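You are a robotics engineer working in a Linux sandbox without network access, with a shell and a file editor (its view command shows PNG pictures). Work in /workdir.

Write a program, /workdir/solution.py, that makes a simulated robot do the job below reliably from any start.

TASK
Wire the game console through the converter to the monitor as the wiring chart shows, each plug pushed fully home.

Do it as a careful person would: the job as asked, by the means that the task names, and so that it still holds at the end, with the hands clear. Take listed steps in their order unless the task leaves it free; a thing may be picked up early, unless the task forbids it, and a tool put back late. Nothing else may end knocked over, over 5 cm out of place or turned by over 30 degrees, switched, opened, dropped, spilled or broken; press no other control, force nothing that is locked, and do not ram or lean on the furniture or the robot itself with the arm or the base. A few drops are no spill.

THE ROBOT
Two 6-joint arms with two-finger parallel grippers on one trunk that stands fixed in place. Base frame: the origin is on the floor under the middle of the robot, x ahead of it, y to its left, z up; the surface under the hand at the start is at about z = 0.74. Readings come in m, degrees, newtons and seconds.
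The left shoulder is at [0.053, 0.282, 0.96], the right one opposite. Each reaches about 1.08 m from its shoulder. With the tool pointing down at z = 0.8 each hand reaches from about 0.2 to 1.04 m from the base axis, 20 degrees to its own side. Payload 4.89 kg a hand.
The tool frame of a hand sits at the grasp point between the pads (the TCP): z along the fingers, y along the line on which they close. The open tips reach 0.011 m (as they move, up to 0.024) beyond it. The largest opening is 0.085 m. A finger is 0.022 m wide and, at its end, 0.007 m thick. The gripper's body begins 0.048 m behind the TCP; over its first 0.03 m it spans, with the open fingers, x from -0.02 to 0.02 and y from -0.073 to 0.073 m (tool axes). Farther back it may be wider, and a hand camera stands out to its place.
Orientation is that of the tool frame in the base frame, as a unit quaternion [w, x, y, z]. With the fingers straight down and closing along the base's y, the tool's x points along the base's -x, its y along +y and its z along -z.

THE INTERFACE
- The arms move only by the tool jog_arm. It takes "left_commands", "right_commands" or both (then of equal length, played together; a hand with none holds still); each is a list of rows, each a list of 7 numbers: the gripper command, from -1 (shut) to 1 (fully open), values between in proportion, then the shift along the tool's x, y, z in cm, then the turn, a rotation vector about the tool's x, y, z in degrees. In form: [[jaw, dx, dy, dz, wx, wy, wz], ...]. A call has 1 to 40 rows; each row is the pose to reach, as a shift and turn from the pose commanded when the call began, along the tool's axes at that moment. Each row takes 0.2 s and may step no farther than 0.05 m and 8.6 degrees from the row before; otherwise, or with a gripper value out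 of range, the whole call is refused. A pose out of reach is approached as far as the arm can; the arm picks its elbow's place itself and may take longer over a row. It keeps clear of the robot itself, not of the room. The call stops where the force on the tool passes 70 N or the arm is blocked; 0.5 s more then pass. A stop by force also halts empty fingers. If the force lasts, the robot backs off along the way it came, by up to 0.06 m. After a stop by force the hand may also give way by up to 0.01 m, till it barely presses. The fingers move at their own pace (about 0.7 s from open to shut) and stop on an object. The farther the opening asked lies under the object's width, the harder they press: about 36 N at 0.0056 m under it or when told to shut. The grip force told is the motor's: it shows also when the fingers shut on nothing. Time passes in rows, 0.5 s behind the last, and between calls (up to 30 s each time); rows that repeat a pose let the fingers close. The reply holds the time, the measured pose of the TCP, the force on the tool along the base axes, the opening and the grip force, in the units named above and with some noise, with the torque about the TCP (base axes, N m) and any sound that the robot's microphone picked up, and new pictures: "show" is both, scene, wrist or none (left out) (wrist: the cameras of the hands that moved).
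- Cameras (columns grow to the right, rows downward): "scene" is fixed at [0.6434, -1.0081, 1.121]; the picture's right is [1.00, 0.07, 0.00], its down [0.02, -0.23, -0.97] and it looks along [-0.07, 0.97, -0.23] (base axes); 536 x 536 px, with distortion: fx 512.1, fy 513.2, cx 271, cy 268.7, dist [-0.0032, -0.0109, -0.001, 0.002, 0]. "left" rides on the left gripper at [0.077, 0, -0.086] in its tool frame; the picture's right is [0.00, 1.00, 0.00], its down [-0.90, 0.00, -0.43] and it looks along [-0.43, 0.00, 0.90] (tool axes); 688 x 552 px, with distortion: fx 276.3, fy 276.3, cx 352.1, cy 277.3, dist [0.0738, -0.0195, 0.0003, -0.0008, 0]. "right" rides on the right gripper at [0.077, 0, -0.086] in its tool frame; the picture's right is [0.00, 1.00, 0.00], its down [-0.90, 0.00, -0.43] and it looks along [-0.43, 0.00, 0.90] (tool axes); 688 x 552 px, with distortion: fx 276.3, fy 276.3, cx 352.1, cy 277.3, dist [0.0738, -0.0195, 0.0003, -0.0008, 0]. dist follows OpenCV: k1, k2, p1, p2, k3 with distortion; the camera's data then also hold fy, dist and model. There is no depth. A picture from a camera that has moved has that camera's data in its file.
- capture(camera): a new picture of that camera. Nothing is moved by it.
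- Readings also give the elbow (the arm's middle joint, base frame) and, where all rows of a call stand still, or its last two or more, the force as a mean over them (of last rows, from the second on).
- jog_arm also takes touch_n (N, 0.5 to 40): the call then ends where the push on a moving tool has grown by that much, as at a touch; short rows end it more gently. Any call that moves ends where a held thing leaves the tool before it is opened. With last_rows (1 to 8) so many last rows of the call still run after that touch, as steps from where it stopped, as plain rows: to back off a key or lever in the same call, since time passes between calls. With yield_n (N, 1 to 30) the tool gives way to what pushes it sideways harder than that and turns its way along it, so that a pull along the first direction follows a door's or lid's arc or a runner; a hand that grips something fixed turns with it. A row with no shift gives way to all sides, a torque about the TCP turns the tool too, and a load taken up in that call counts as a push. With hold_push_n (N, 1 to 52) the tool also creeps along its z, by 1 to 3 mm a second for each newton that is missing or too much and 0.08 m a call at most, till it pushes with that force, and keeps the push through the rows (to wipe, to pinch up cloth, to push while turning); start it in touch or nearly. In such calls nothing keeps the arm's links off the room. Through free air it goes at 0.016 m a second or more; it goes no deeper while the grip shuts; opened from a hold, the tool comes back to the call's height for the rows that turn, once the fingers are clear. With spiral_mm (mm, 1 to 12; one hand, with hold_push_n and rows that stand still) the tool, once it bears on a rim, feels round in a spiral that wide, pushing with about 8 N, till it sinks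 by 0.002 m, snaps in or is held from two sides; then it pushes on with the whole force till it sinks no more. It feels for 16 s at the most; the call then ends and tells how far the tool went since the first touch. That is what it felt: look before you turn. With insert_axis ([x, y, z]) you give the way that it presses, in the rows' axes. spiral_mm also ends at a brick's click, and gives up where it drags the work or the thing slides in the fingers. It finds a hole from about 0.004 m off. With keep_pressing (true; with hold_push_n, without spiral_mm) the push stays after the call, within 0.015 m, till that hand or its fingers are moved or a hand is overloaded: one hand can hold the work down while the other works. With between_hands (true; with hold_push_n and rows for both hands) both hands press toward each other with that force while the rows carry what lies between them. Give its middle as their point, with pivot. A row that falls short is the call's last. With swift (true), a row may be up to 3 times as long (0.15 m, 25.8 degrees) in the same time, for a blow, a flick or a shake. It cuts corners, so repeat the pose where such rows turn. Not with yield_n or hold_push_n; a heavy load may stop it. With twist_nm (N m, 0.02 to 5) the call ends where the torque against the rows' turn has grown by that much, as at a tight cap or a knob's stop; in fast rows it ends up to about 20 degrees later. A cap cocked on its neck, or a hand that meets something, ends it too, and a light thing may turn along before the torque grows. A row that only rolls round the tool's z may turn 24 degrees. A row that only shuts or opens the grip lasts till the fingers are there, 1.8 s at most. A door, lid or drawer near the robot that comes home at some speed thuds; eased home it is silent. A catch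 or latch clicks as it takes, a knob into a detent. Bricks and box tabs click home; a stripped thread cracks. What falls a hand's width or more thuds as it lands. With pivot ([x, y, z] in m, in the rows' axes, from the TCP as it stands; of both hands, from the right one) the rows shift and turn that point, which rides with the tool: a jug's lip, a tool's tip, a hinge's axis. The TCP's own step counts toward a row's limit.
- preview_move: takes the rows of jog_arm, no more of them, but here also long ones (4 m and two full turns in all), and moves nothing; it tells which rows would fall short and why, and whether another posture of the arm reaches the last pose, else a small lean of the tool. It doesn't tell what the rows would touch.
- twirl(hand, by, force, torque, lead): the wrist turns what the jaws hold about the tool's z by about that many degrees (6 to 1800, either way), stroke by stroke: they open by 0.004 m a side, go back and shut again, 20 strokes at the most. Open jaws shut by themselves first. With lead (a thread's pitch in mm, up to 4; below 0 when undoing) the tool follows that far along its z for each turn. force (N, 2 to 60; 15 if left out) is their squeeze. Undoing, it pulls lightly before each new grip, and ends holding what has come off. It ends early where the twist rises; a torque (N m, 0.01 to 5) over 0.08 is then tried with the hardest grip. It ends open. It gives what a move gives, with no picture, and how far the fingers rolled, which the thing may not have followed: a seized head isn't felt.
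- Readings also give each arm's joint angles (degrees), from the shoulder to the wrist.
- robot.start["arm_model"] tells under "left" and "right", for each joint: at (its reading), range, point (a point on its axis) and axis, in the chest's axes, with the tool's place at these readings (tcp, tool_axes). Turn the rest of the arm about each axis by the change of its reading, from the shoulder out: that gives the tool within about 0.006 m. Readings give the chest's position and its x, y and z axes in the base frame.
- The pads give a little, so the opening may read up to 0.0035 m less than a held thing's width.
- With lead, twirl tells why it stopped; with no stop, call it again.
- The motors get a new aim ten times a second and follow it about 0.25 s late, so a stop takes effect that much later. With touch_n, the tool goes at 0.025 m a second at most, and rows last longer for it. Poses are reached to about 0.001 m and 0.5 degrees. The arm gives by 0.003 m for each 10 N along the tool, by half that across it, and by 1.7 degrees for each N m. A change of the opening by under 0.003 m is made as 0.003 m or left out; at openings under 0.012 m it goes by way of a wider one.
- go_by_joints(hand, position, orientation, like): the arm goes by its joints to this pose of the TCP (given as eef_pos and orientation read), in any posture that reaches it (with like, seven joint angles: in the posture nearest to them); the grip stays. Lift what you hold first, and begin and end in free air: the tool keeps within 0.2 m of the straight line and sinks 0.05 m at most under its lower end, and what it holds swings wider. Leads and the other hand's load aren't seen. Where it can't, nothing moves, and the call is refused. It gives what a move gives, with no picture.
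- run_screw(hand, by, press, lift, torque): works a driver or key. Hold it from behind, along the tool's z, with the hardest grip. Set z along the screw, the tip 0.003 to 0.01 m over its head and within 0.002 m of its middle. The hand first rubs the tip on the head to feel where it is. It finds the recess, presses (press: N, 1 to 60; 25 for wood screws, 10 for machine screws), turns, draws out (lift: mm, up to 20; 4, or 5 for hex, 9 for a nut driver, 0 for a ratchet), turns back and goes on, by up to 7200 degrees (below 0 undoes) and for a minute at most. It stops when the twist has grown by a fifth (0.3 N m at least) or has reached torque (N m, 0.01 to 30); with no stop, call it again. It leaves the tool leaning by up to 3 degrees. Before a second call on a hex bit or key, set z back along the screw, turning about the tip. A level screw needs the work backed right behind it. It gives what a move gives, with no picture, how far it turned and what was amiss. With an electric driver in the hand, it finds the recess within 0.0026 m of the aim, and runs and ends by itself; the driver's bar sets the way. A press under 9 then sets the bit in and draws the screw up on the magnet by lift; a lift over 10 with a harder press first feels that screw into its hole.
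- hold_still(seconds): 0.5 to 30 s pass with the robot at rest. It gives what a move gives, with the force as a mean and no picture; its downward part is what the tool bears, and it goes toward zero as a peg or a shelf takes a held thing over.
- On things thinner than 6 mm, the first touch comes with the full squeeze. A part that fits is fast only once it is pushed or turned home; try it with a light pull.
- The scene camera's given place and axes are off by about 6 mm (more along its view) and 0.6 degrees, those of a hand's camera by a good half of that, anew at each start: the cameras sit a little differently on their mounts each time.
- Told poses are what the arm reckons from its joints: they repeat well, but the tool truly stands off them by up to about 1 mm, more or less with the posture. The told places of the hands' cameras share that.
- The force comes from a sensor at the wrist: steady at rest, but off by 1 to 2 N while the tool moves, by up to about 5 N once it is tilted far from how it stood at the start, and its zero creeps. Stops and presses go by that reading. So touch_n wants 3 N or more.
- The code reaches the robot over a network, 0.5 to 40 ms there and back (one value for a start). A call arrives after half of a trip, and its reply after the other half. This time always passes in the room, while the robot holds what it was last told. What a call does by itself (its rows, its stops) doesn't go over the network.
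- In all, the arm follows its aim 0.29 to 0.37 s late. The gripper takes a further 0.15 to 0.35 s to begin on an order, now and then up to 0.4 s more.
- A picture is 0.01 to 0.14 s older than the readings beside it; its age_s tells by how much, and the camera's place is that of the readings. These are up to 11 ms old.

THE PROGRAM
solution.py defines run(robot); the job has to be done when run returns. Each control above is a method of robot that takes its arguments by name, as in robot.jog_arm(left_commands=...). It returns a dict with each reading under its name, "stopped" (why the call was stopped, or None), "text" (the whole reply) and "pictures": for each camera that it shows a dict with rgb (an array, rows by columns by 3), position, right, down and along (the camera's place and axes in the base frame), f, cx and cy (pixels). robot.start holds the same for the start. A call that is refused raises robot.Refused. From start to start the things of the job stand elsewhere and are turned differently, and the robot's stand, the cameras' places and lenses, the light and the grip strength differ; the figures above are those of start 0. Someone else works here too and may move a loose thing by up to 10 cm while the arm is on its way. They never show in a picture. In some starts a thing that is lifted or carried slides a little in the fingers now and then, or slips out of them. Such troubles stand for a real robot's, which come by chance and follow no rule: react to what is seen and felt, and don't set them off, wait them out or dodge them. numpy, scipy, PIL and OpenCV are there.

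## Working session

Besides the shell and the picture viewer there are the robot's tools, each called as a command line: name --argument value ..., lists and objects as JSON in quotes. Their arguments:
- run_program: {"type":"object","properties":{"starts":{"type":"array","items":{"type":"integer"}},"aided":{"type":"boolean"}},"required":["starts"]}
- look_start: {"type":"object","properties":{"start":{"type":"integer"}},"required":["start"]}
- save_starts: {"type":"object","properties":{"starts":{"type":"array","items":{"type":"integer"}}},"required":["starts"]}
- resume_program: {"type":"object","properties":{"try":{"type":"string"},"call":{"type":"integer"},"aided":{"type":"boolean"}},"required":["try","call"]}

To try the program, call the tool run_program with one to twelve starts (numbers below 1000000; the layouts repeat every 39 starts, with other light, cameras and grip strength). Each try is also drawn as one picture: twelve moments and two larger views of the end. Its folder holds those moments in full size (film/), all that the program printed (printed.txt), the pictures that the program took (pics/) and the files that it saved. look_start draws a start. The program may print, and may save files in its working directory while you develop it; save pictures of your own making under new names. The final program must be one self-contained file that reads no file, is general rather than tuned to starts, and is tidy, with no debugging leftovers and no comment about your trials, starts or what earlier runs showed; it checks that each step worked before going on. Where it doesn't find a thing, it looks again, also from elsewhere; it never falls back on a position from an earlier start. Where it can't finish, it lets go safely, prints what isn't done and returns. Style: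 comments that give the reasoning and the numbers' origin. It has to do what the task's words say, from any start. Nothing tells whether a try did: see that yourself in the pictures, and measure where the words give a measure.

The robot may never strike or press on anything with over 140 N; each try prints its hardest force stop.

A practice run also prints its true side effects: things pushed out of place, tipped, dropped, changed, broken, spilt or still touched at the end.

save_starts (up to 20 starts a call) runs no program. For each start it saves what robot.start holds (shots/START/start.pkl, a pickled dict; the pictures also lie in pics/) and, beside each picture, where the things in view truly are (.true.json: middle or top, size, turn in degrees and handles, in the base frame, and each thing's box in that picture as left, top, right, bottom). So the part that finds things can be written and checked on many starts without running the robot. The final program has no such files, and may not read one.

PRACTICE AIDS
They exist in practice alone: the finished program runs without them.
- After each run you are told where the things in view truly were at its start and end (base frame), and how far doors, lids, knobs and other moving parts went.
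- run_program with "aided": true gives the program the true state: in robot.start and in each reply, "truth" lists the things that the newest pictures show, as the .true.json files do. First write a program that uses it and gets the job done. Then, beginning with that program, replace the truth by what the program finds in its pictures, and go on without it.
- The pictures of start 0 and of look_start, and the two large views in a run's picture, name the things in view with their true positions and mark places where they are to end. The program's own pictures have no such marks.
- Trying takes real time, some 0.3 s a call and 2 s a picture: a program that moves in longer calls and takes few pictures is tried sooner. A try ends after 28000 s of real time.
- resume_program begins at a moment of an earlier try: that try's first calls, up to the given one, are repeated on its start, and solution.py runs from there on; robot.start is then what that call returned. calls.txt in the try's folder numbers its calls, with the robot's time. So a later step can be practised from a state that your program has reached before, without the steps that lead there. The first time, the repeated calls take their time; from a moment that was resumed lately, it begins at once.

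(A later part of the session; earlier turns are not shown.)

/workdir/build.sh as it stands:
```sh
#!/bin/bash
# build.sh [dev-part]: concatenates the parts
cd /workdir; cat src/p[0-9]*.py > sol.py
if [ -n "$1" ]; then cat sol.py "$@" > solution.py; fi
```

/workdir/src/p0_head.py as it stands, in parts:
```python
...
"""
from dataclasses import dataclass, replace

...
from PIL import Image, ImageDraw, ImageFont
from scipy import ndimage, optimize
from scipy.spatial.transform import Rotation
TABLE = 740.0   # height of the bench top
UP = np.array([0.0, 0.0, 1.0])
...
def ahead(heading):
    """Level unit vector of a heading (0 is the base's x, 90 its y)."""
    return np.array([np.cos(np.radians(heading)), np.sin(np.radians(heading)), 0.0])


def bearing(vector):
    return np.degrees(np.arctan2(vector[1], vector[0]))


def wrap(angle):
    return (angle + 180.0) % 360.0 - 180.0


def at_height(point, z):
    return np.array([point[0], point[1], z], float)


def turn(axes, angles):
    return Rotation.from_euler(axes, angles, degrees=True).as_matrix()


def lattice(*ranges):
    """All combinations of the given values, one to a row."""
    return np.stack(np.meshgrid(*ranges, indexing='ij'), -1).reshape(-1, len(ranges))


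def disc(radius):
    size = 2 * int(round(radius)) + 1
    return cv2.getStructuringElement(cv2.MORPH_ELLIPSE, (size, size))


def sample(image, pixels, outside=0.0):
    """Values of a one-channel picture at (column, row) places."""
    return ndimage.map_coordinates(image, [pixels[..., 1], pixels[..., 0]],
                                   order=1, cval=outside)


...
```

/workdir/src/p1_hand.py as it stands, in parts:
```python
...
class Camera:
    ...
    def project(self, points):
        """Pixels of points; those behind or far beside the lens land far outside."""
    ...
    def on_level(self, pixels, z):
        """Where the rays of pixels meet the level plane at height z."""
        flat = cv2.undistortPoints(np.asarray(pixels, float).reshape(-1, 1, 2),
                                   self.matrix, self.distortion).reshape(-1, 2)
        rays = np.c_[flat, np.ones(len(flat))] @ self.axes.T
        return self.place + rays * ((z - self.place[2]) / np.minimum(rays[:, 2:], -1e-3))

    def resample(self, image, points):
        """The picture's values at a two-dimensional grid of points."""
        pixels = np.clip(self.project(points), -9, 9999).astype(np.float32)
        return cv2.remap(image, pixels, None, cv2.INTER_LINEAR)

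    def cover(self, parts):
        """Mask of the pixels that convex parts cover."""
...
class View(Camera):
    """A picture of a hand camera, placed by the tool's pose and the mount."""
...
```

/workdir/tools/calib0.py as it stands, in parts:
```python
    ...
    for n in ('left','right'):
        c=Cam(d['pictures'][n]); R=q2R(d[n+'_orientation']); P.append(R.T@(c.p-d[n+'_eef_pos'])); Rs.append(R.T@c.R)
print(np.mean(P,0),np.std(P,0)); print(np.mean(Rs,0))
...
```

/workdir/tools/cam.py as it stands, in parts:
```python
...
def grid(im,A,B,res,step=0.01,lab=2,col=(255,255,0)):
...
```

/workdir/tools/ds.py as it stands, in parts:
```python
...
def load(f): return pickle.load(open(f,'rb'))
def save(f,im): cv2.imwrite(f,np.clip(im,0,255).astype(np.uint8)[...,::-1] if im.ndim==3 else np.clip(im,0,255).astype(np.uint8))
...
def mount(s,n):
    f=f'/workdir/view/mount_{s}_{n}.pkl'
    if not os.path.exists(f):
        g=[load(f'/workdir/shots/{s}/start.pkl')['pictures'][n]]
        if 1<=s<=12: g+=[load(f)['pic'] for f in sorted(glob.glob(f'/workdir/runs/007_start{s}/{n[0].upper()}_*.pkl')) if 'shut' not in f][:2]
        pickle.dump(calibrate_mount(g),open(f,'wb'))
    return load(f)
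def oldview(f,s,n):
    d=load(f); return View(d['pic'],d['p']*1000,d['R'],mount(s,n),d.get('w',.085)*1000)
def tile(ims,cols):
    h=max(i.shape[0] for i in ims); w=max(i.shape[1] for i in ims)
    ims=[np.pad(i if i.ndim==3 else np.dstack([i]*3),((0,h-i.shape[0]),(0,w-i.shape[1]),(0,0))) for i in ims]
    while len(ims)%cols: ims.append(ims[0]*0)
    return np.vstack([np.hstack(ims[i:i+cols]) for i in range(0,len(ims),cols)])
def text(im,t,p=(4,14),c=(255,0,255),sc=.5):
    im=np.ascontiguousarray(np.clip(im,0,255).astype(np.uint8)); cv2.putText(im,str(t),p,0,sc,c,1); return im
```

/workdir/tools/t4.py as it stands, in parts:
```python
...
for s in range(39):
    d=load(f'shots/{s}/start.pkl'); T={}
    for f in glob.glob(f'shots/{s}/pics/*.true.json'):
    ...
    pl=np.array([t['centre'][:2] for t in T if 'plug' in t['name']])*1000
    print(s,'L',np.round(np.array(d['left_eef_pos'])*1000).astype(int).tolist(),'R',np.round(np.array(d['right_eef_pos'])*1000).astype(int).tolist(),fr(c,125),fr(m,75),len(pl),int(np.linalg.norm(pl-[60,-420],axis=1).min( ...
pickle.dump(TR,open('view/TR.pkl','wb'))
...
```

View /workdir/view/a.png

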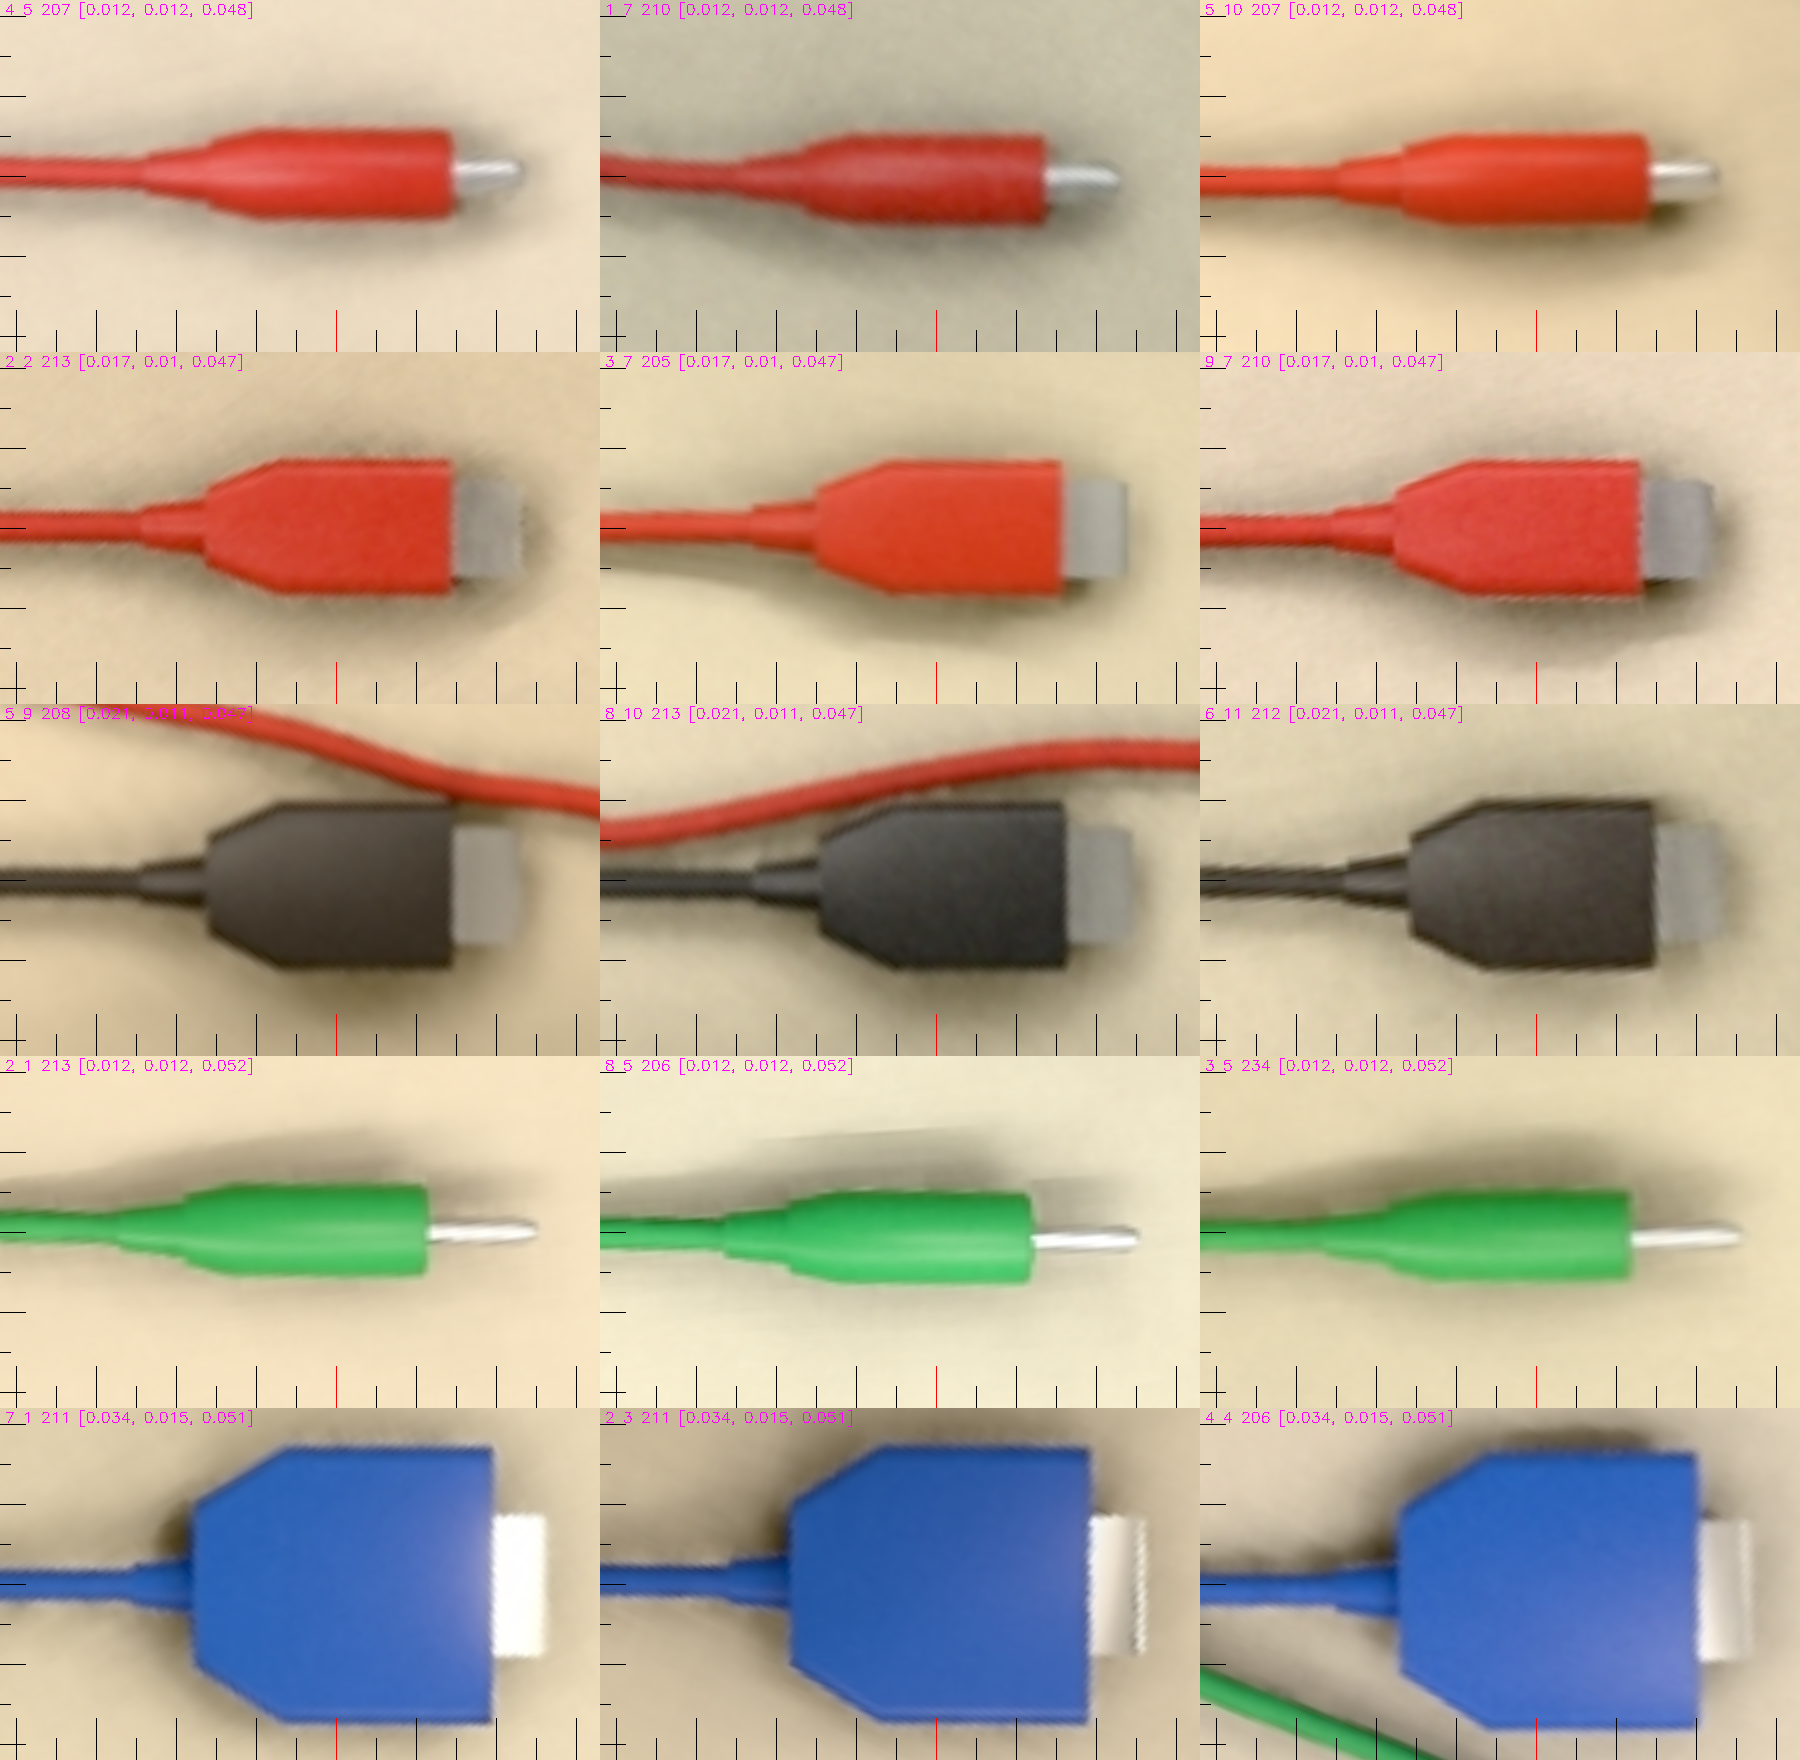

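```bash
cd /workdir; cat > src/p2_things.py <<'E'


# ----------------------------------------------------------------- the things

@dataclass(frozen=True)
class Kind:
    """A kind of plug. Its frame sits in the middle of the body's front face,
    with x towards the metal tip."""
    name: str
    colour: str
    width: float
    height: float
    straight: float    # length of the body with parallel sides
    length: float      # of the whole body, which tapers behind that
    tail: float        # width at the body's rear end
    tip: float         # length of the metal tip
    mouth: tuple       # width and height of the socket that takes it
    round: bool = False

    def section(self, x, width, height):
        if self.round or width < 8:
            corners = np.array([ahead(a)[:2] for a in range(0, 360, 30)])
        else:   # flat bodies have bevelled edges
            corners = np.vstack([lattice([-1, 1], [-0.7, 0.7]), lattice([-0.88, 0.88], [-1, 1])])
        return np.c_[np.full(len(corners), x), corners * [width / 2, height / 2]]

    def parts(self):
        """The body and the sleeve round the cord, as convex parts."""
        body = [self.section(0, self.width, self.height),
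                self.section(-self.straight, self.width, self.height),
                self.section(-self.length, self.tail, 0.75 * self.height)]
        sleeve = [self.section(-self.length, 6.5, 6.5), self.section(-self.length - 12, 4, 4)]
        return [np.vstack(body), np.vstack(sleeve)]


VIDEO = Kind('video', 'blue', 34, 15, 26, 37, 20, 6.5, (17.5, 8.5))
JACK = Kind('sound', 'green', 11.3, 11.3, 24, 30, 8.5, 13.7, (4, 4), round=True)
BARREL = Kind('round power', 'red', 11.3, 11.3, 24, 30, 8.5, 9, (6.3, 6.3), round=True)
USB = Kind('flat power', 'red', 17, 10, 21.5, 30.5, 9.5, 8.5, (12.5, 5))
SCREEN = Kind('screen', 'black', 21, 11, 21.5, 30.5, 12, 8.3, (14.7, 5))
KINDS = (VIDEO, JACK, BARREL, USB, SCREEN)
COLOURS = ('blue', 'green', 'red', 'black')


@dataclass(frozen=True)
class Socket:
    label: str
    offset: float        # to the right of the front's middle
    label_width: float
    kind: Kind


@dataclass(frozen=True)
class Model:
    """A device: the sockets on its front and the boxes that it fills, each as
    (left, right, front, back, top) from the middle of the front's foot."""
    name: str
    sockets: tuple
    boxes: tuple


SOCKET_HEIGHT, LABEL_HEIGHT, LETTER_SIZE = 34.3, 48.5, 5.6   # above the bench
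CONSOLE = Model('console', (Socket('PHONES', -62.3, 34.3, JACK),
                            Socket('SOUND OUT', -8.0, 44.2, JACK),
                            Socket('VIDEO OUT', 56.0, 44.0, VIDEO)),
                ((-100, 100, 0, 250, 69),))
CONVERTER = Model('converter', (Socket('VIDEO IN', -50.2, 35.5, VIDEO),
                                Socket('5 V IN', 5.7, 22.7, BARREL),
                                Socket('SCREEN OUT', 53.7, 44.2, SCREEN)),
                  ((-83, 83, 0, 110, 60), (-50, 50, 30, 90, 80), (-97, 97, -5, 115, 15)))
MONITOR = Model('monitor', (Socket('5 V OUT', -84.0, 32.0, USB),
                            Socket('INPUT A', -28.0, 32.6, SCREEN),
                            Socket('INPUT B', 28.0, 32.6, SCREEN),
                            Socket('SOUND IN', 84.0, 39.0, JACK)),
                ((-114, 114, 0, 150, 62), (-125, 125, 70, 150, 228)))
MODELS = (CONSOLE, CONVERTER, MONITOR)

# The wiring chart, a row for each lead.
CHART = {'blue': ((CONSOLE, 'VIDEO OUT'), (CONVERTER, 'VIDEO IN')),
         'green': ((CONSOLE, 'SOUND OUT'), (MONITOR, 'SOUND IN')),
         'red': ((CONVERTER, '5 V IN'), (MONITOR, '5 V OUT')),
         'black': ((CONVERTER, 'SCREEN OUT'), (MONITOR, 'INPUT B'))}


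@dataclass
class Device:
    """Where a device stands: the middle of its front's foot, and the heading
    in which plugs go in."""
    model: Model
    origin: np.ndarray
    heading: float
    score: float = 0.0

    def point(self, right, height, depth=0.0):
        axes = np.array([ahead(self.heading - 90), UP, ahead(self.heading)])
        return self.origin + np.stack(np.broadcast_arrays(right, height, depth), -1) @ axes

    def mouth(self, socket):
        return self.point(socket.offset, SOCKET_HEIGHT)

    def parts(self, margin=0.0):
        corners = [lattice([left - margin, right + margin], [0, top + margin], [front - margin, back + margin])
                   for left, right, front, back, top in self.model.boxes]
        return [self.point(*c.T) for c in corners]

    def distance(self, points):
        """How far points lie from the device (0 inside it)."""
        local = (points - self.origin) @ np.array([ahead(self.heading - 90), ahead(self.heading), UP]).T
        gaps = [np.maximum(np.maximum([left, front, -1e3] - local, local - [right, back, top]), 0)
                for left, right, front, back, top in self.model.boxes]
        return np.linalg.norm(gaps, axis=-1).min(0)


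@dataclass
class Plug:
    """Where a plug is: the middle of its body's front face and its heading."""
    kind: Kind
    front: np.ndarray
    heading: float
    score: float = 0.0

    def point(self, forward, left=0.0):
        axes = np.array([ahead(self.heading), ahead(self.heading + 90)])
        return self.front + np.stack(np.broadcast_arrays(forward, left), -1) @ axes

    @property
    def middle(self):
        return self.point(-self.kind.length / 2)

    def parts(self):
        return [self.front + part @ turn('z', self.heading).T for part in self.kind.parts()]
E
cat > src/p3_see.py <<'E'


# ------------------------------------------------------------ finding devices

FACE_GRAIN = 0.25                      # a drawn front has pixels of this size
FACE_TOP, FACE_BOTTOM = 55.0, 26.0     # and spans these heights


def face_reach(model):
    return max(abs(s.offset) + s.label_width / 2 for s in model.sockets) + 4


@functools.lru_cache
def drawn_face(model):
    """The front as it should look, 1 for ink: each socket with its label above."""
    reach = face_reach(model)
    face = Image.new('L', (round(2 * reach / FACE_GRAIN), round((FACE_TOP - FACE_BOTTOM) / FACE_GRAIN)))
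    font = ImageFont.load_default(60)

    def box(offset, height, size):
        return [round(v / FACE_GRAIN) for v in (reach + offset - size[0] / 2, FACE_TOP - height - size[1] / 2, *size)]

    for socket in model.sockets:
        words = Image.new('L', (600, 100))
        ImageDraw.Draw(words).text((10, 10), socket.label, 255, font, stroke_width=1.5)
        x, y, w, h = box(socket.offset, LABEL_HEIGHT, (socket.label_width, LETTER_SIZE))
        face.paste(words.crop(words.getbbox()).resize((w, h)), (x, y))
        x, y, w, h = box(socket.offset, SOCKET_HEIGHT, socket.kind.mouth)
        draw = ImageDraw.Draw(face)
        (draw.ellipse if socket.kind.round else draw.rectangle)((x, y, x + w - 1, y + h - 1), 200)
    return np.asarray(face, np.float32) / 255


def face_samples(model, step, blur):
    """Offsets and heights of a grid on the front, and the blurred ink there."""
    reach = face_reach(model)
    right, height = np.meshgrid(np.arange(-reach + 1, reach - 1, step[0]),
                                np.arange(FACE_TOP - 1, FACE_BOTTOM + 1, -step[1]))
    soft = ndimage.gaussian_filter(drawn_face(model), np.array(blur)[::-1] / FACE_GRAIN)
    return right, height, sample(soft, np.stack([reach + right, FACE_TOP - height], -1) / FACE_GRAIN - 0.5)


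def ink(view, size):
    """How much darker than its surroundings each pixel is, for marks up to
    size pixels thick, and where that can be told: not on the hand or a lead."""
    grey = view.rgb.mean(2)
    paper = cv2.morphologyEx(cv2.GaussianBlur(grey, (0, 0), 1), cv2.MORPH_CLOSE, disc(size / 2))
    tinted = (sum(view.colours[c] for c in COLOURS[:3]) > 0.5).astype(np.uint8)
    known = (view.clear & (cv2.dilate(tinted, disc(1)) == 0)).astype(np.float32)
    return np.clip(1 - grey / (paper + 1), 0, 0.7) * known, known


def fit_device(view, device, taken=()):
    """Shift and turn a device until its drawn front matches the picture best.
    The score is their correlation, scaled down if little of the front shows.
    taken are the sockets that plugs hide."""
    offset = device.point(0, LABEL_HEIGHT) - view.place
    pixel = np.linalg.norm(offset) / view.matrix[0, 0]
    facing = offset @ ahead(device.heading) / np.linalg.norm(offset)
    if facing < 0.2:
        return replace(device, score=0.0)
    marks, known = ink(view, 11 / pixel + 2)

    def moved(change):
        return replace(device, origin=device.point(change[0], 0, change[1]), heading=device.heading + change[2])

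    change, score = np.zeros(3), 0.0
    for blur, stride in ((1.6, 1.5), (0.5, 0.4)):
        across = np.hypot(blur, 0.7 * pixel)
        right, height, wanted = face_samples(device.model, (across, 1.0), (across, across / facing))
        soft = cv2.GaussianBlur(marks, (0, 0), blur / pixel)
        free = np.ones(right.shape, bool)
        for socket in taken:
            free &= (abs(right - socket.offset) > socket.kind.width / 2 + 10) | (height > LABEL_HEIGHT - 4)
        weight = free * sample(known, view.project(moved(change).point(right, height)))
        shown = (weight * wanted).sum() / (free * wanted).sum()
        if shown < 0.15:
            return replace(device, score=0.0)
        weight /= weight.sum()
        wanted = wanted - (weight * wanted).sum()

        def mismatch(trial):
            seen = sample(soft, view.project(moved(trial).point(right, height)))
            seen -= (weight * seen).sum()
            return -(weight * seen * wanted).sum() / np.sqrt(
                ((weight * seen ** 2).sum() + 0.01 ** 2) * (weight * wanted ** 2).sum())

        best = optimize.minimize(mismatch, change, method='Nelder-Mead', options={
            'initial_simplex': change + stride * np.vstack([np.zeros(3), np.eye(3)]), 'xatol': 0.03, 'fatol': 1e-3})
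        change, score = best.x, -best.fun * min(1.0, 0.5 + shown)
    return replace(moved(change), score=score)


def search_devices(view, models, centre, radius, headings, taken=None):
    """The best match of each model's front within a radius of a place and at
    the given headings. For each height on a front, the picture's ink is laid
    on the level plane of that height; a front is then a row in all these maps."""
    grain, rise = 2.0, 3.0
    pixel = np.linalg.norm(at_height(centre, TABLE) - view.place) / view.matrix[0, 0]
    marks = cv2.GaussianBlur(ink(view, 12 / pixel + 2)[0], (0, 0), 1.2 / pixel)
    half = int((radius + 120) / grain)
    steps = np.arange(-half, half + 1) * grain
    level = at_height(centre, TABLE) + np.dstack([*np.meshgrid(steps, steps), np.zeros((len(steps),) * 2)])
    faces = {model: face_samples(model, (grain, rise), (1.8, 2.2)) for model in models}
    maps = [view.resample(marks, level + height * UP) for height in faces[models[0]][1][:, 0]]
    size = cv2.getOptimalDFTSize(len(steps))
    within = np.hypot(*np.meshgrid(steps, steps)) <= radius
    found = {model: [] for model in models}
    for heading in headings:
        axes = np.array([ahead(heading - 90), ahead(heading)])[:, :2].T
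        warp = np.c_[axes, half - axes @ [half, half]]
        rows = np.array([cv2.warpAffine(m, warp, m.shape, flags=cv2.INTER_LINEAR | cv2.WARP_INVERSE_MAP) for m in maps])
        spectrum, mean, power = fft.rfft(rows, size), rows.mean(0), (rows ** 2).mean(0)
        for model, (right, _, wanted) in faces.items():
            wanted = (wanted - wanted.mean()) / (wanted.std() * wanted.size)
            count = wanted.shape[1]
            match = fft.irfft(np.einsum('hyk,hk->yk', spectrum, fft.rfft(wanted, size).conj()), size)
            match = np.roll(match, count // 2, 1)[:, :len(steps)]
            spread = cv2.blur(power, (count, 1)) - cv2.blur(mean, (count, 1)) ** 2
            match = within * match / np.sqrt(np.maximum(spread, 0) + 0.012 ** 2)
            row, column = np.unravel_index(match.argmax(), match.shape)
            origin = (at_height(centre, TABLE) + steps[row] * ahead(heading)
                      + (steps[column] - right[0, count // 2]) * ahead(heading - 90))
            found[model].append(Device(model, origin, heading, match[row, column]))
    best = {}
    for model, guesses in found.items():
        rivals = []
        for guess in sorted(guesses, key=lambda d: -d.score):
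            if len(rivals) < 3 and all(np.linalg.norm(guess.origin - d.origin) > 15 for d in rivals):
                rivals.append(guess)
        hidden = taken[model] if taken else ()
        best[model] = max((fit_device(view, d, hidden) for d in rivals), key=lambda d: d.score)
    return best


# -------------------------------------------------------------- finding plugs

def ramp(values, low, high):
    return np.clip((values - low) / (high - low), 0, 1)


def lead_colours(rgb, clear):
    """How surely each pixel shows a lead of each colour, from 0 to 1. The bench
    is the commonest thing in view: it sets the white point and what is dark."""
    smooth = cv2.GaussianBlur(rgb, (0, 0), 0.6) + 4
    grey = smooth.mean(2)
    bench = np.median(smooth[clear & (grey > np.percentile(grey[clear], 40))], axis=0)
    red, green, blue = np.log(smooth / bench).transpose(2, 0, 1)
    shares = {'blue': ramp(blue - np.maximum(red, green), 0.2, 0.5),
              'green': ramp(green - np.maximum(red, blue), 0.12, 0.36) * ramp(green - red, 0.2, 0.4),
              'red': ramp(red - green, 0.35, 0.75) * ramp(red - blue, 0.1, 0.4)}
    small = cv2.resize(grey, None, fx=0.25, fy=0.25, interpolation=cv2.INTER_AREA)
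    around = cv2.resize(cv2.morphologyEx(small, cv2.MORPH_CLOSE, disc(10)), grey.shape[::-1])
    shares['black'] = ramp(grey / around, 0.66, 0.46) * np.clip(1 - 2 * sum(shares.values()), 0, 1)
    return {colour: (share * clear).astype(np.float32) for colour, share in shares.items()}


def evidence(view, colour, hidden):
    """+1 where a pixel has a lead's colour, -1 where it has not, and 0 where
    that cannot be told: behind the hand, a device or another lead."""
    others = sum(view.colours[c] for c in COLOURS if c != colour and c != 'black')
    others = cv2.dilate(np.minimum(others, 1), disc(1))
    own = view.colours[colour]
    return ((own - (1 - own) * (1 - others)) * (view.clear & ~hidden)).astype(np.float32)


def match_outline(view, signs, parts, slack):
    """Slide the outline of a plug's parts over the evidence by up to slack mm.
    Returns the best score (1 if the outline is filled and nothing of that
    colour lies round it) and the shift in pixels."""
    body = parts[0].mean(0)
    pixel = (body - view.place) @ view.axes[:, 2] / view.matrix[0, 0]
    if pixel < 0.1:
        return -1.0, np.zeros(2)
    rim, play = int(np.ceil(2.5 / pixel)), int(np.ceil(slack / pixel))
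    hulls = [cv2.convexHull(view.project(part).astype(np.float32))[:, 0] for part in parts]
    low = np.floor(np.vstack(hulls).min(0)) - rim
    size = (np.ceil(np.vstack(hulls).max(0)) + rim + 1 - low).astype(int)
    if size.max() > 400:
        return -1.0, np.zeros(2)
    layers = []
    for hull in hulls:   # drawn four times too fine, for smooth edges
        fine = np.zeros(4 * size[::-1], np.uint8)
        cv2.fillConvexPoly(fine, np.round((hull - low) * 4 + 1.5).astype(np.int32), 255)
        layers.append(cv2.resize(fine, size, interpolation=cv2.INTER_AREA) / np.float32(255))
    inside = np.maximum(*layers)
    around = np.maximum(cv2.dilate(layers[0], disc(rim)) - inside, 0)
    pattern = (inside / inside.sum() - around / around.sum()) / 2
    patch = cv2.warpAffine(signs, np.c_[np.eye(2), play - low], size + 2 * play, flags=cv2.INTER_NEAREST)
    scores = cv2.matchTemplate(patch, pattern, cv2.TM_CCORR)
    crest = np.maximum(scores - scores.max() + 0.04, 0)
    return scores.max(), np.array(ndimage.center_of_mass(crest))[::-1] - play


def fit_plug(view, signs, plug, turns, slack):
    """The best match of a plug among turns about its middle, within slack mm."""
    results = []
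    for angle in turns:
        trial = replace(plug, heading=plug.heading + angle)
        trial.front = plug.middle + plug.kind.length / 2 * ahead(trial.heading)
        trial.score, shift = match_outline(view, signs, trial.parts(), slack)
        trial.front += view.on_level(view.project(plug.middle) + shift, plug.front[2])[0] - plug.middle
        results.append(trial)
    return max(results, key=lambda p: p.score)


def find_plugs(view, hidden, colours=COLOURS):
    """The plugs that lie on the bench in a picture, the clearest first. A plug
    is a stretch of a lead's colour that is much wider than the cord."""
    grain = 2.0
    steps = np.arange(-500, 500, grain)
    level = at_height(view.place, TABLE + 6) + np.dstack([*np.meshgrid(steps, steps), np.zeros((len(steps),) * 2)])
    plugs = []
    for colour in colours:
        signs = evidence(view, colour, hidden)
        dense = cv2.GaussianBlur(view.resample(view.colours[colour] * ~hidden, level), (0, 0), 4 / grain)
        for _ in range(7):
            spot = np.unravel_index(dense.argmax(), dense.shape)
            if dense[spot] < 0.5:
                break
            fits = []
            for kind in (k for k in KINDS if k.colour == colour):
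                plug = Plug(kind, at_height(level[spot], TABLE + kind.height / 2) + [kind.length / 2, 0, 0], 0.0)
                plug = fit_plug(view, signs, plug, np.arange(0, 360, 15), 14)
                plug = fit_plug(view, signs, plug, (-8, -4, 0, 4, 8, 172, 176, 180, 184, 188), 5)
                fits.append(fit_plug(view, signs, plug, np.arange(-3, 3.1, 1), 2))
            plug = max(fits, key=lambda p: p.score)
            dense[np.linalg.norm(level - level[spot], axis=-1) < 14] = 0
            if plug.score > 0.5:
                dense[np.linalg.norm(level - plug.middle, axis=-1) < max(plug.kind.width, 25) * 0.7] = 0
                plugs.append(plug)
    distinct = []
    for plug in sorted(plugs, key=lambda p: -p.score):
        if all(p.kind.colour != plug.kind.colour or np.linalg.norm(p.middle - plug.middle) > 0.9 * p.kind.width
               for p in distinct):
            distinct.append(replace(plug, heading=wrap(plug.heading)))
    return distinct
E
python - <<'E'
s=open('/workdir/src/p0_head.py').read()
s=s.replace("from dataclasses","import functools\nfrom dataclasses").replace("import ndimage, optimize","import fft, ndimage, optimize")
open('/workdir/src/p0_head.py','w').write(s)
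s=open('/workdir/src/p1_hand.py').read()
s+="        self.colours = lead_colours(self.rgb, self.clear)\n"
open('/workdir/src/p1_hand.py','w').write(s)
E
./build.sh; cat > tools/t6.py <<'E'
from ds import *
import time
TR=load('view/TR.pkl')
save('view/b.png',tile([drawn_face(m)*255 for m in MODELS],1))
def tru(s,n,k):
    t=[t for t in TR[s] if t['name']==n]
    return (at_height(np.array(t[0]['centre'])*1000,TABLE)-k*ahead(t[0]['yaw']+90),t[0]['yaw']+90) if t else None
for f,s in [('003_start0/a0',0),('003_start0/b0',0),('003_start0/b1',0),('003_start0/b2',0)]+[(f'007_start{s}/{n}',s) for s in (1,2,5,8) for n in('L_over','R_shut')]:
    v=oldview(f'runs/{f}.pkl',s,'right' if '/R_' in f else 'left'); t=time.time()
    h=bearing(-v.tool_axes[:,0]); B=search_devices(v,MODELS,v.place+250*ahead(h),400,np.arange(h-45,h+45,2))
    print(f,round(time.time()-t,1),[(np.round(d.origin[:2],1).tolist(),round(float(d.heading),1),round(float(d.score),2)) for d in B.values()],np.round(tru(s,'game console',125)[0][:2]),tru(s,'game console',125)[1])
E
python tools/t6.py
```

```text
003_start0/a0 3.2 [([521.0, 157.1], 49.1, 0.94), ([697.5, 23.9], 44.9, 0.95), ([866.6, -134.5], 38.4, 0.94)] [520. 157.] 49.0
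003_start0/b0 3.6 [([520.9, 156.5], 49.2, 0.97), ([697.7, 23.8], 44.9, 0.96), ([681.0, 40.1], 46.2, 0.52)] [520. 157.] 49.0
003_start0/b1 3.8 [([521.1, 156.6], 49.3, 0.97), ([697.7, 24.0], 45.0, 0.96), ([867.9, -134.2], 38.6, 0.97)] [520. 157.] 49.0
003_start0/b2 3.3 [([624.5, 100.9], 42.0, 0.64), ([697.6, 23.6], 45.1, 0.97), ([867.4, -134.4], 38.5, 0.98)] [520. 157.] 49.0
007_start1/L_over 2.7 [([588.2, 80.6], 43.3, 0.97), ([732.3, -82.6], 45.0, 0.95), ([605.4, 62.2], 43.4, 0.54)] [588.  82.] 43.0
007_start1/R_shut 2.7 [([588.8, 80.6], 43.3, 0.95), ([663.0, 4.9], 45.5, 0.84), ([924.3, -219.4], 45.5, 0.96)] [588.  82.] 43.0
007_start2/L_over 2.8 [([512.6, 220.8], 47.4, 0.95), ([661.6, 59.9], 44.9, 0.93), ([683.8, 37.9], 45.2, 0.59)] [512. 221.] 47.0
007_start2/R_shut 2.7 [([512.3, 218.8], 47.4, 0.93), ([591.5, 148.5], 49.4, 0.82), ([845.9, -91.1], 54.3, 0.93)] [512. 221.] 47.0
007_start5/L_over 3.1 [([627.1, 197.0], 48.6, 0.95), ([767.9, 24.0], 44.9, 0.94), ([751.4, 40.4], 45.4, 0.57)] [627. 196.] 49.0
007_start5/R_shut 2.3 [([627.2, 197.1], 48.7, 0.97), ([707.4, 127.6], 49.3, 0.78), ([936.8, -0.5], 20.9, 0.74)] [627. 196.] 49.0
007_start8/L_over 3.8 [([555.1, 180.3], 49.6, 0.95), ([696.2, 23.4], 45.0, 0.93), ([868.0, -128.4], 36.9, 0.82)] [557. 180.] 50.0
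007_start8/R_shut 2.9 [([555.3, 182.5], 49.8, 0.95), ([635.7, 113.1], 48.9, 0.89), ([869.8, -128.0], 36.8, 0.96)] [557. 180.] 50.0
```

```bash
cd /workdir; cat > tools/t7.py <<'E'
from ds import *
import time
TR=load('view/TR.pkl')
KN={('video lead plug',.034):(VIDEO,19),('sound lead plug',.012):(JACK,11.7),('power lead plug',.012):(BARREL,14.3),('power lead plug',.017):(USB,14.5),('screen lead plug',.021):(SCREEN,15)}
def truth_plugs(T):
    out=[]
    for t in T:
        if 'plug' in t['name']:
            k,o=KN[(t['name'],t['size'][0])]; out.append(Plug(k,np.array(t['centre'])*1000+o*ahead(t['yaw']+90),t['yaw']+90))
    return out
if __name__=='__main__':
  E={};
  for s in range(1,13):
    v=oldview(f'runs/007_start{s}/L_over.pkl',s,'left'); D=list(search_devices(v,MODELS[:2],v.place+150*ahead(20),300,np.arange(30,56,2)).values())
    v=oldview(f'runs/007_start{s}/R_shut.pkl',s,'right'); D+=list(search_devices(v,MODELS[2:],D[1].point(240,0),150,np.arange(10,66,2)).values())
    TP=truth_plugs(TR[s])
    for n in('L_over','L_a','R_a','R_conv','R_turn'):
        v=oldview(f'runs/007_start{s}/{n}.pkl',s,'right' if 'R_' in n else 'left'); t=time.time()
        hid=v.cover([p for d in D for p in d.parts(2)])>0
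        P=find_plugs(v,hid); dt=time.time()-t
        for tp in TP:
            uv=v.project(np.vstack(tp.parts())); vis=sample((v.clear&~hid).astype(np.float32),uv).mean()
            m=[p for p in P if np.linalg.norm(p.middle-tp.middle)<12 and p.kind.colour==tp.kind.colour]
            if not m:
                if vis>.9: print(s,n,'missed',tp.kind.name)
                continue
            p=m[0]; P=[q for q in P if q is not p]
            if vis<.95: continue
            e=(p.middle-tp.middle)@turn('z',tp.heading); a=wrap(p.heading-tp.heading)
            if p.kind!=tp.kind or abs(a)>12: print(s,n,'wrong',tp.kind.name,p.kind.name,round(a),round(float(p.score),2))
            else: E.setdefault((tp.kind.name,n=='L_over'),[]).append([e[0],e[1],a,p.score])
        for p in P: print(s,n,'false',p.kind.name,round(float(p.score),2),np.round(v.project(p.middle)))
  print(dt)
  for k,e in sorted(E.items()): print(k,len(e),np.round(np.mean(e,0),2),np.round(np.std(e,0),2),np.round(np.min(e,0)[3],2))
E
python tools/t7.py
```

```text
1 L_over false screen 0.58 [ 20. 173.]
1 L_over false screen 0.55 [ 56. 170.]
1 L_over false screen 0.55 [ 89. 167.]
1 L_a false round power 0.52 [ 92. 321.]
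1 R_a false round power 0.53 [326. 316.]
1 R_a false screen 0.52 [ 95. 350.]
1 R_turn false screen 0.6 [ 35. 170.]
1 R_turn false round power 0.55 [434. 274.]
1 R_turn false screen 0.51 [287. 433.]
3 L_over false screen 0.57 [150. 170.]
3 L_over false screen 0.56 [ 21. 184.]
3 L_over false screen 0.56 [ 40. 181.]
3 L_over false screen 0.56 [ 58. 179.]
3 L_over false screen 0.55 [ 76. 177.]
3 L_over false screen 0.52 [100. 174.]
3 R_a false screen 0.53 [ 88. 317.]
3 R_turn false screen 0.55 [263. 413.]
4 L_over false screen 0.58 [ 20. 185.]
4 L_over false screen 0.55 [ 37. 183.]
4 L_over false screen 0.55 [ 55. 181.]
4 L_over false screen 0.53 [ 98. 175.]
5 L_over false screen 0.64 [166. 228.]
5 L_over false screen 0.54 [ 20. 236.]
5 L_over false screen 0.52 [ 34. 232.]
5 L_over false screen 0.52 [152. 209.]
5 L_a false sound 0.56 [125.  16.]
6 L_over false screen 0.57 [ 20. 177.]
6 L_over false screen 0.56 [ 80. 170.]
6 L_over false screen 0.56 [ 38. 175.]
7 L_over false screen 0.57 [ 41. 172.]
7 L_over false screen 0.56 [ 21. 174.]
7 L_over false screen 0.56 [ 61. 170.]
7 L_over false screen 0.54 [100. 167.]
7 R_a false sound 0.52 [413.  12.]
8 R_turn missed screen
9 L_over false screen 0.55 [ 22. 281.]
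9 L_over false screen 0.5 [ 44. 196.]
9 L_a false screen 0.54 [467. 478.]
9 R_turn false screen 0.61 [ 22. 151.]
10 L_over false screen 0.57 [ 44. 188.]
10 L_over false screen 0.56 [ 63. 185.]
10 L_over false screen 0.54 [ 22. 191.]
10 L_over false screen 0.52 [158. 176.]
10 R_turn false screen 0.62 [ 24. 147.]
11 L_over false screen 0.56 [ 81. 173.]
11 L_over false screen 0.56 [ 62. 174.]
11 L_over false screen 0.56 [ 43. 177.]
11 L_over false screen 0.53 [ 21. 179.]
11 L_a false screen 0.6 [461. 482.]
11 R_a false screen 0.63 [33. 43.]
11 R_a false screen 0.57 [68. 53.]
11 R_a false screen 0.54 [117.  68.]
11 R_turn missed screen
12 L_over false sound 0.61 [389.  22.]
12 L_over false screen 0.56 [ 61. 171.]
12 L_over false screen 0.56 [ 41. 172.]
12 L_over false screen 0.55 [ 79. 169.]
12 L_over false screen 0.54 [ 21. 174.]
0.8111622333526611
('flat power', False) 36 [-0.32 -0.14 -0.08  0.89] [1.06 0.36 0.6  0.06] 0.69
('flat power', True) 11 [-2.07 -0.43 -0.64  0.8 ] [1.04 0.81 0.48 0.05] 0.7
('round power', False) 33 [-0.43 -0.09  0.21  0.87] [0.86 0.46 0.48 0.06] 0.74
('round power', True) 11 [-1.88 -0.32  0.09  0.82] [0.95 0.75 0.67 0.06] 0.71
('screen', False) 85 [-0.68 -0.18 -0.53  0.79] [0.96 0.61 1.29 0.1 ] 0.56
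('screen', True) 11 [-1.38 -0.58 -1.09  0.79] [1.31 1.03 1.93 0.07] 0.57
('sound', False) 47 [-0.28 -0.11 -0.7   0.87] [0.74 0.42 2.67 0.04] 0.8
('sound', True) 24 [ 0.04  0.32 -0.67  0.86] [0.9  0.95 2.79 0.02] 0.8
('video', False) 54 [-1.21  0.08  0.41  0.89] [0.81 0.55 0.73 0.03] 0.77
('video', True) 24 [-0.42  0.15  0.62  0.9 ] [0.69 0.6  1.11 0.03] 0.77
```

```bash
cd /workdir; cat > tools/t8.py <<'E'
from t7 import *
ims=[]
for s in range(1,13):
    TP=truth_plugs(TR[s])
    for n in('L_over','R_a','R_conv','R_turn'):
        v=oldview(f'runs/007_start{s}/{n}.pkl',s,'right' if 'R_' in n else 'left')
        sg=evidence(v,'black',np.zeros(v.shape,bool))
        for tp in TP:
            if tp.kind!=SCREEN or sample(v.clear.astype(np.float32),v.project(np.vstack(tp.parts()))).mean()<.95: continue
            p=fit_plug(v,sg,tp,np.arange(-3,4),3); uv=v.project(p.middle)
            a=cv2.getRectSubPix(v.rgb,(70,50),tuple(uv)); b=cv2.getRectSubPix(sg*127+127,(70,50),tuple(uv))
            ims.append((p.score,text(cv2.resize(np.vstack([a,np.dstack([b]*3)]),None,fx=3,fy=3),f'{s} {n} {p.score:.2f}')))
ims.sort(key=lambda a:a[0]); print(np.round(np.percentile([i[0] for i in ims],[0,10,50,90]),2))
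save('view/a.png',tile([i[1] for i in ims[:32:2]],8))
E
python tools/t8.py
```

```text
[0.44 0.61 0.82 0.88]
```

View /workdir/view/a.png

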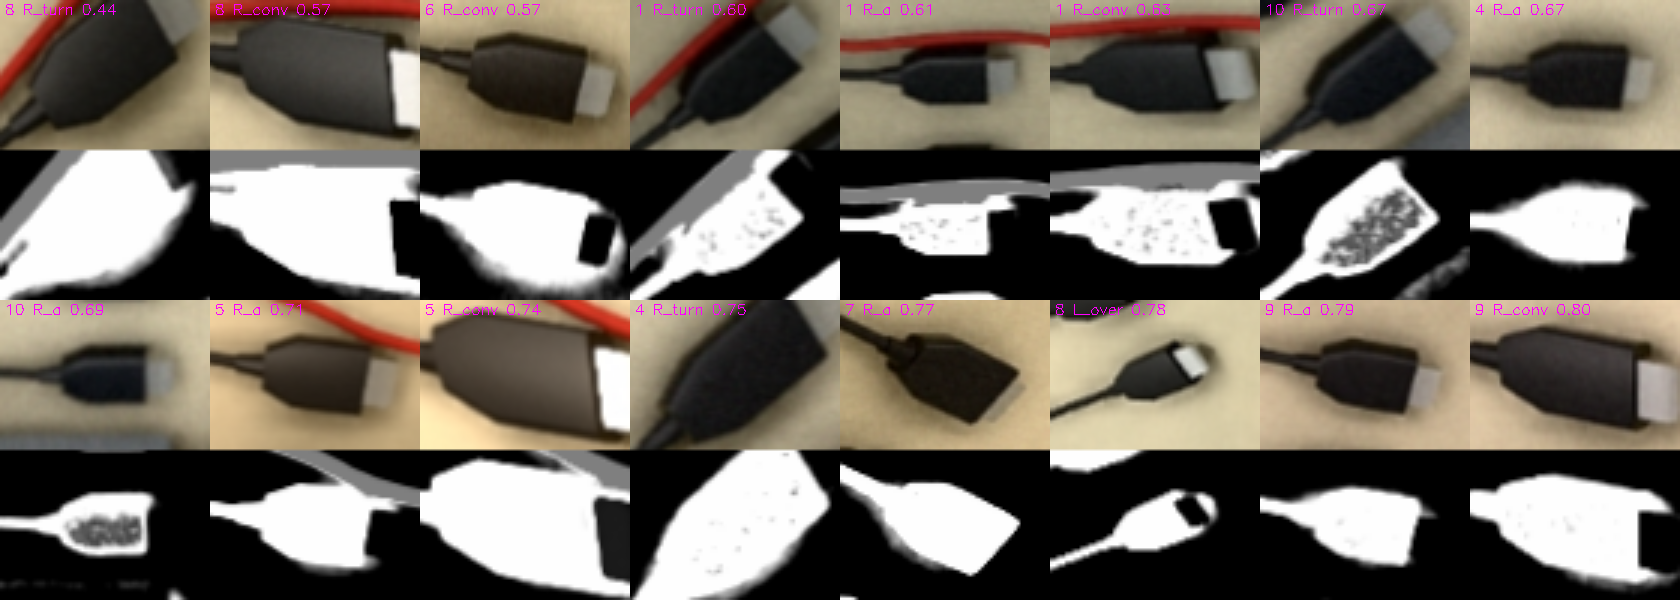

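```bash
cd /workdir; cat > tools/t9.py <<'E'
from t7 import *
import matplotlib; matplotlib.use('Agg'); import matplotlib.pyplot as plt
fig,ax=plt.subplots(1,3,figsize=(18,6))
rng=np.random.default_rng(0)
for s in range(0,39):
    TP=truth_plugs(TR[s]); d=load(f'shots/{s}/start.pkl'); V=[]
    if 1<=s<=12: V=[oldview(f'runs/007_start{s}/{n}.pkl',s,'right' if 'R_' in n else 'left') for n in('L_a','R_conv','R_turn')]
    for n in('left','right'): V.append(View(d['pictures'][n],np.array(d[n+'_eef_pos'])*1000,Rotation.from_quat(d[n+'_orientation'],scalar_first=True).as_matrix(),mount(s,n),85))
    for v in V:
        sm=cv2.GaussianBlur(v.rgb,(0,0),.6)+12; grey=sm.mean(2); bench=np.median(sm[v.clear&(grey>np.percentile(grey[v.clear],40))],axis=0)
        L=np.log(sm/bench); small=cv2.resize(grey,None,fx=.25,fy=.25,interpolation=cv2.INTER_AREA); ar=cv2.resize(cv2.morphologyEx(small,cv2.MORPH_CLOSE,disc(10)),grey.shape[::-1])
        for tp in TP:
            if sample(v.clear.astype(np.float32),v.project(np.vstack(tp.parts()))).mean()<.95: continue
            m=v.cover(tp.parts()[:1]); sets=[(cv2.erode(m,disc(2))>0,tp.kind.colour)]
            if tp.kind==SCREEN: sets.append(((cv2.dilate(m,disc(5))>0)&(cv2.dilate(v.cover(tp.parts()),disc(2))==0),'orange'))
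            for mm,c in sets:
                i=np.argwhere(mm)
                if len(i)<3: continue
                i=tuple(i[rng.integers(len(i),size=8)].T); r,g,b=L[i].T
                ax[0].plot(b-r,(grey/ar)[i],'.',c=c,ms=2); ax[1].plot(b-r,g-(r+b)/2,'.',c=c,ms=2); ax[2].plot(b-r,b-g,'.',c=c,ms=2)
for a in ax: a.grid()
plt.tight_layout(); plt.savefig('view/a.png',dpi=100)
E
python tools/t9.py
```

```text
Traceback (most recent call last):
  File "/workdir/tools/t9.py", line 2, in <module>
    import matplotlib; matplotlib.use('Agg'); import matplotlib.pyplot as plt
    ^^^^^^^^^^^^^^^^^
ModuleNotFoundError: No module named 'matplotlib'
```

View /workdir/view/a.png

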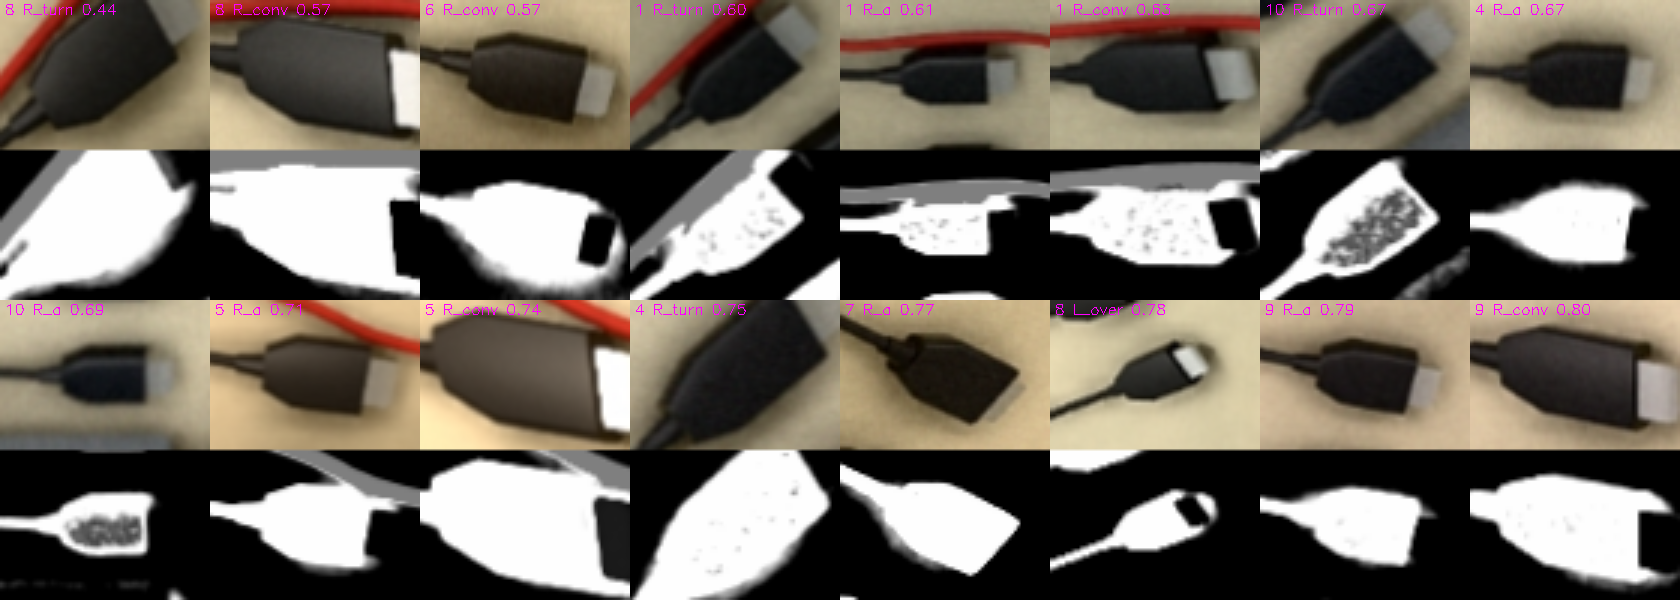

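```bash
cd /workdir; python - <<'E'
s=open('tools/t9.py').read()
s=s.replace("import matplotlib; matplotlib.use('Agg'); import matplotlib.pyplot as plt\nfig,ax=plt.subplots(1,3,figsize=(18,6))","""class Ax:
    def __init__(s,X,Y,st):
        s.X,s.Y=X,Y; s.im=np.full((600,900,3),255,np.uint8)
        for x in np.arange(X[0],X[1],st[0]): cv2.line(s.im,s.p(x,Y[0]),s.p(x,Y[1]),(210,)*3); cv2.putText(s.im,f'{x:.1f}',s.p(x,Y[0]),0,.4,(0,0,0))
        for y in np.arange(Y[0],Y[1],st[1]): cv2.line(s.im,s.p(X[0],y),s.p(X[1],y),(210,)*3); cv2.putText(s.im,f'{y:.1f}',s.p(X[0],y),0,.4,(0,0,0))
    def p(s,x,y): return int((x-s.X[0])/(s.X[1]-s.X[0])*900),int((s.Y[1]-y)/(s.Y[1]-s.Y[0])*599)
    def plot(s,x,y,_,c,ms):
        for a,b in zip(x,y): cv2.circle(s.im,s.p(a,b),1,dict(blue=(0,0,255),green=(0,170,0),red=(255,0,0),black=(0,0,0),orange=(255,170,0))[c],-1)
ax=[Ax((-.8,1.2),(0,1.1),(.1,.1)),Ax((-2,2.2),(-1,1.4),(.2,.2))]""").replace("; ax[2].plot(b-r,b-g,'.',c=c,ms=2)","")
s=s.split("for a in ax")[0]+"save('view/a.png',np.hstack([a.im for a in ax]))"
open('tools/t9.py','w').write(s)
E
python tools/t9.py
```

```text
(no output)
```

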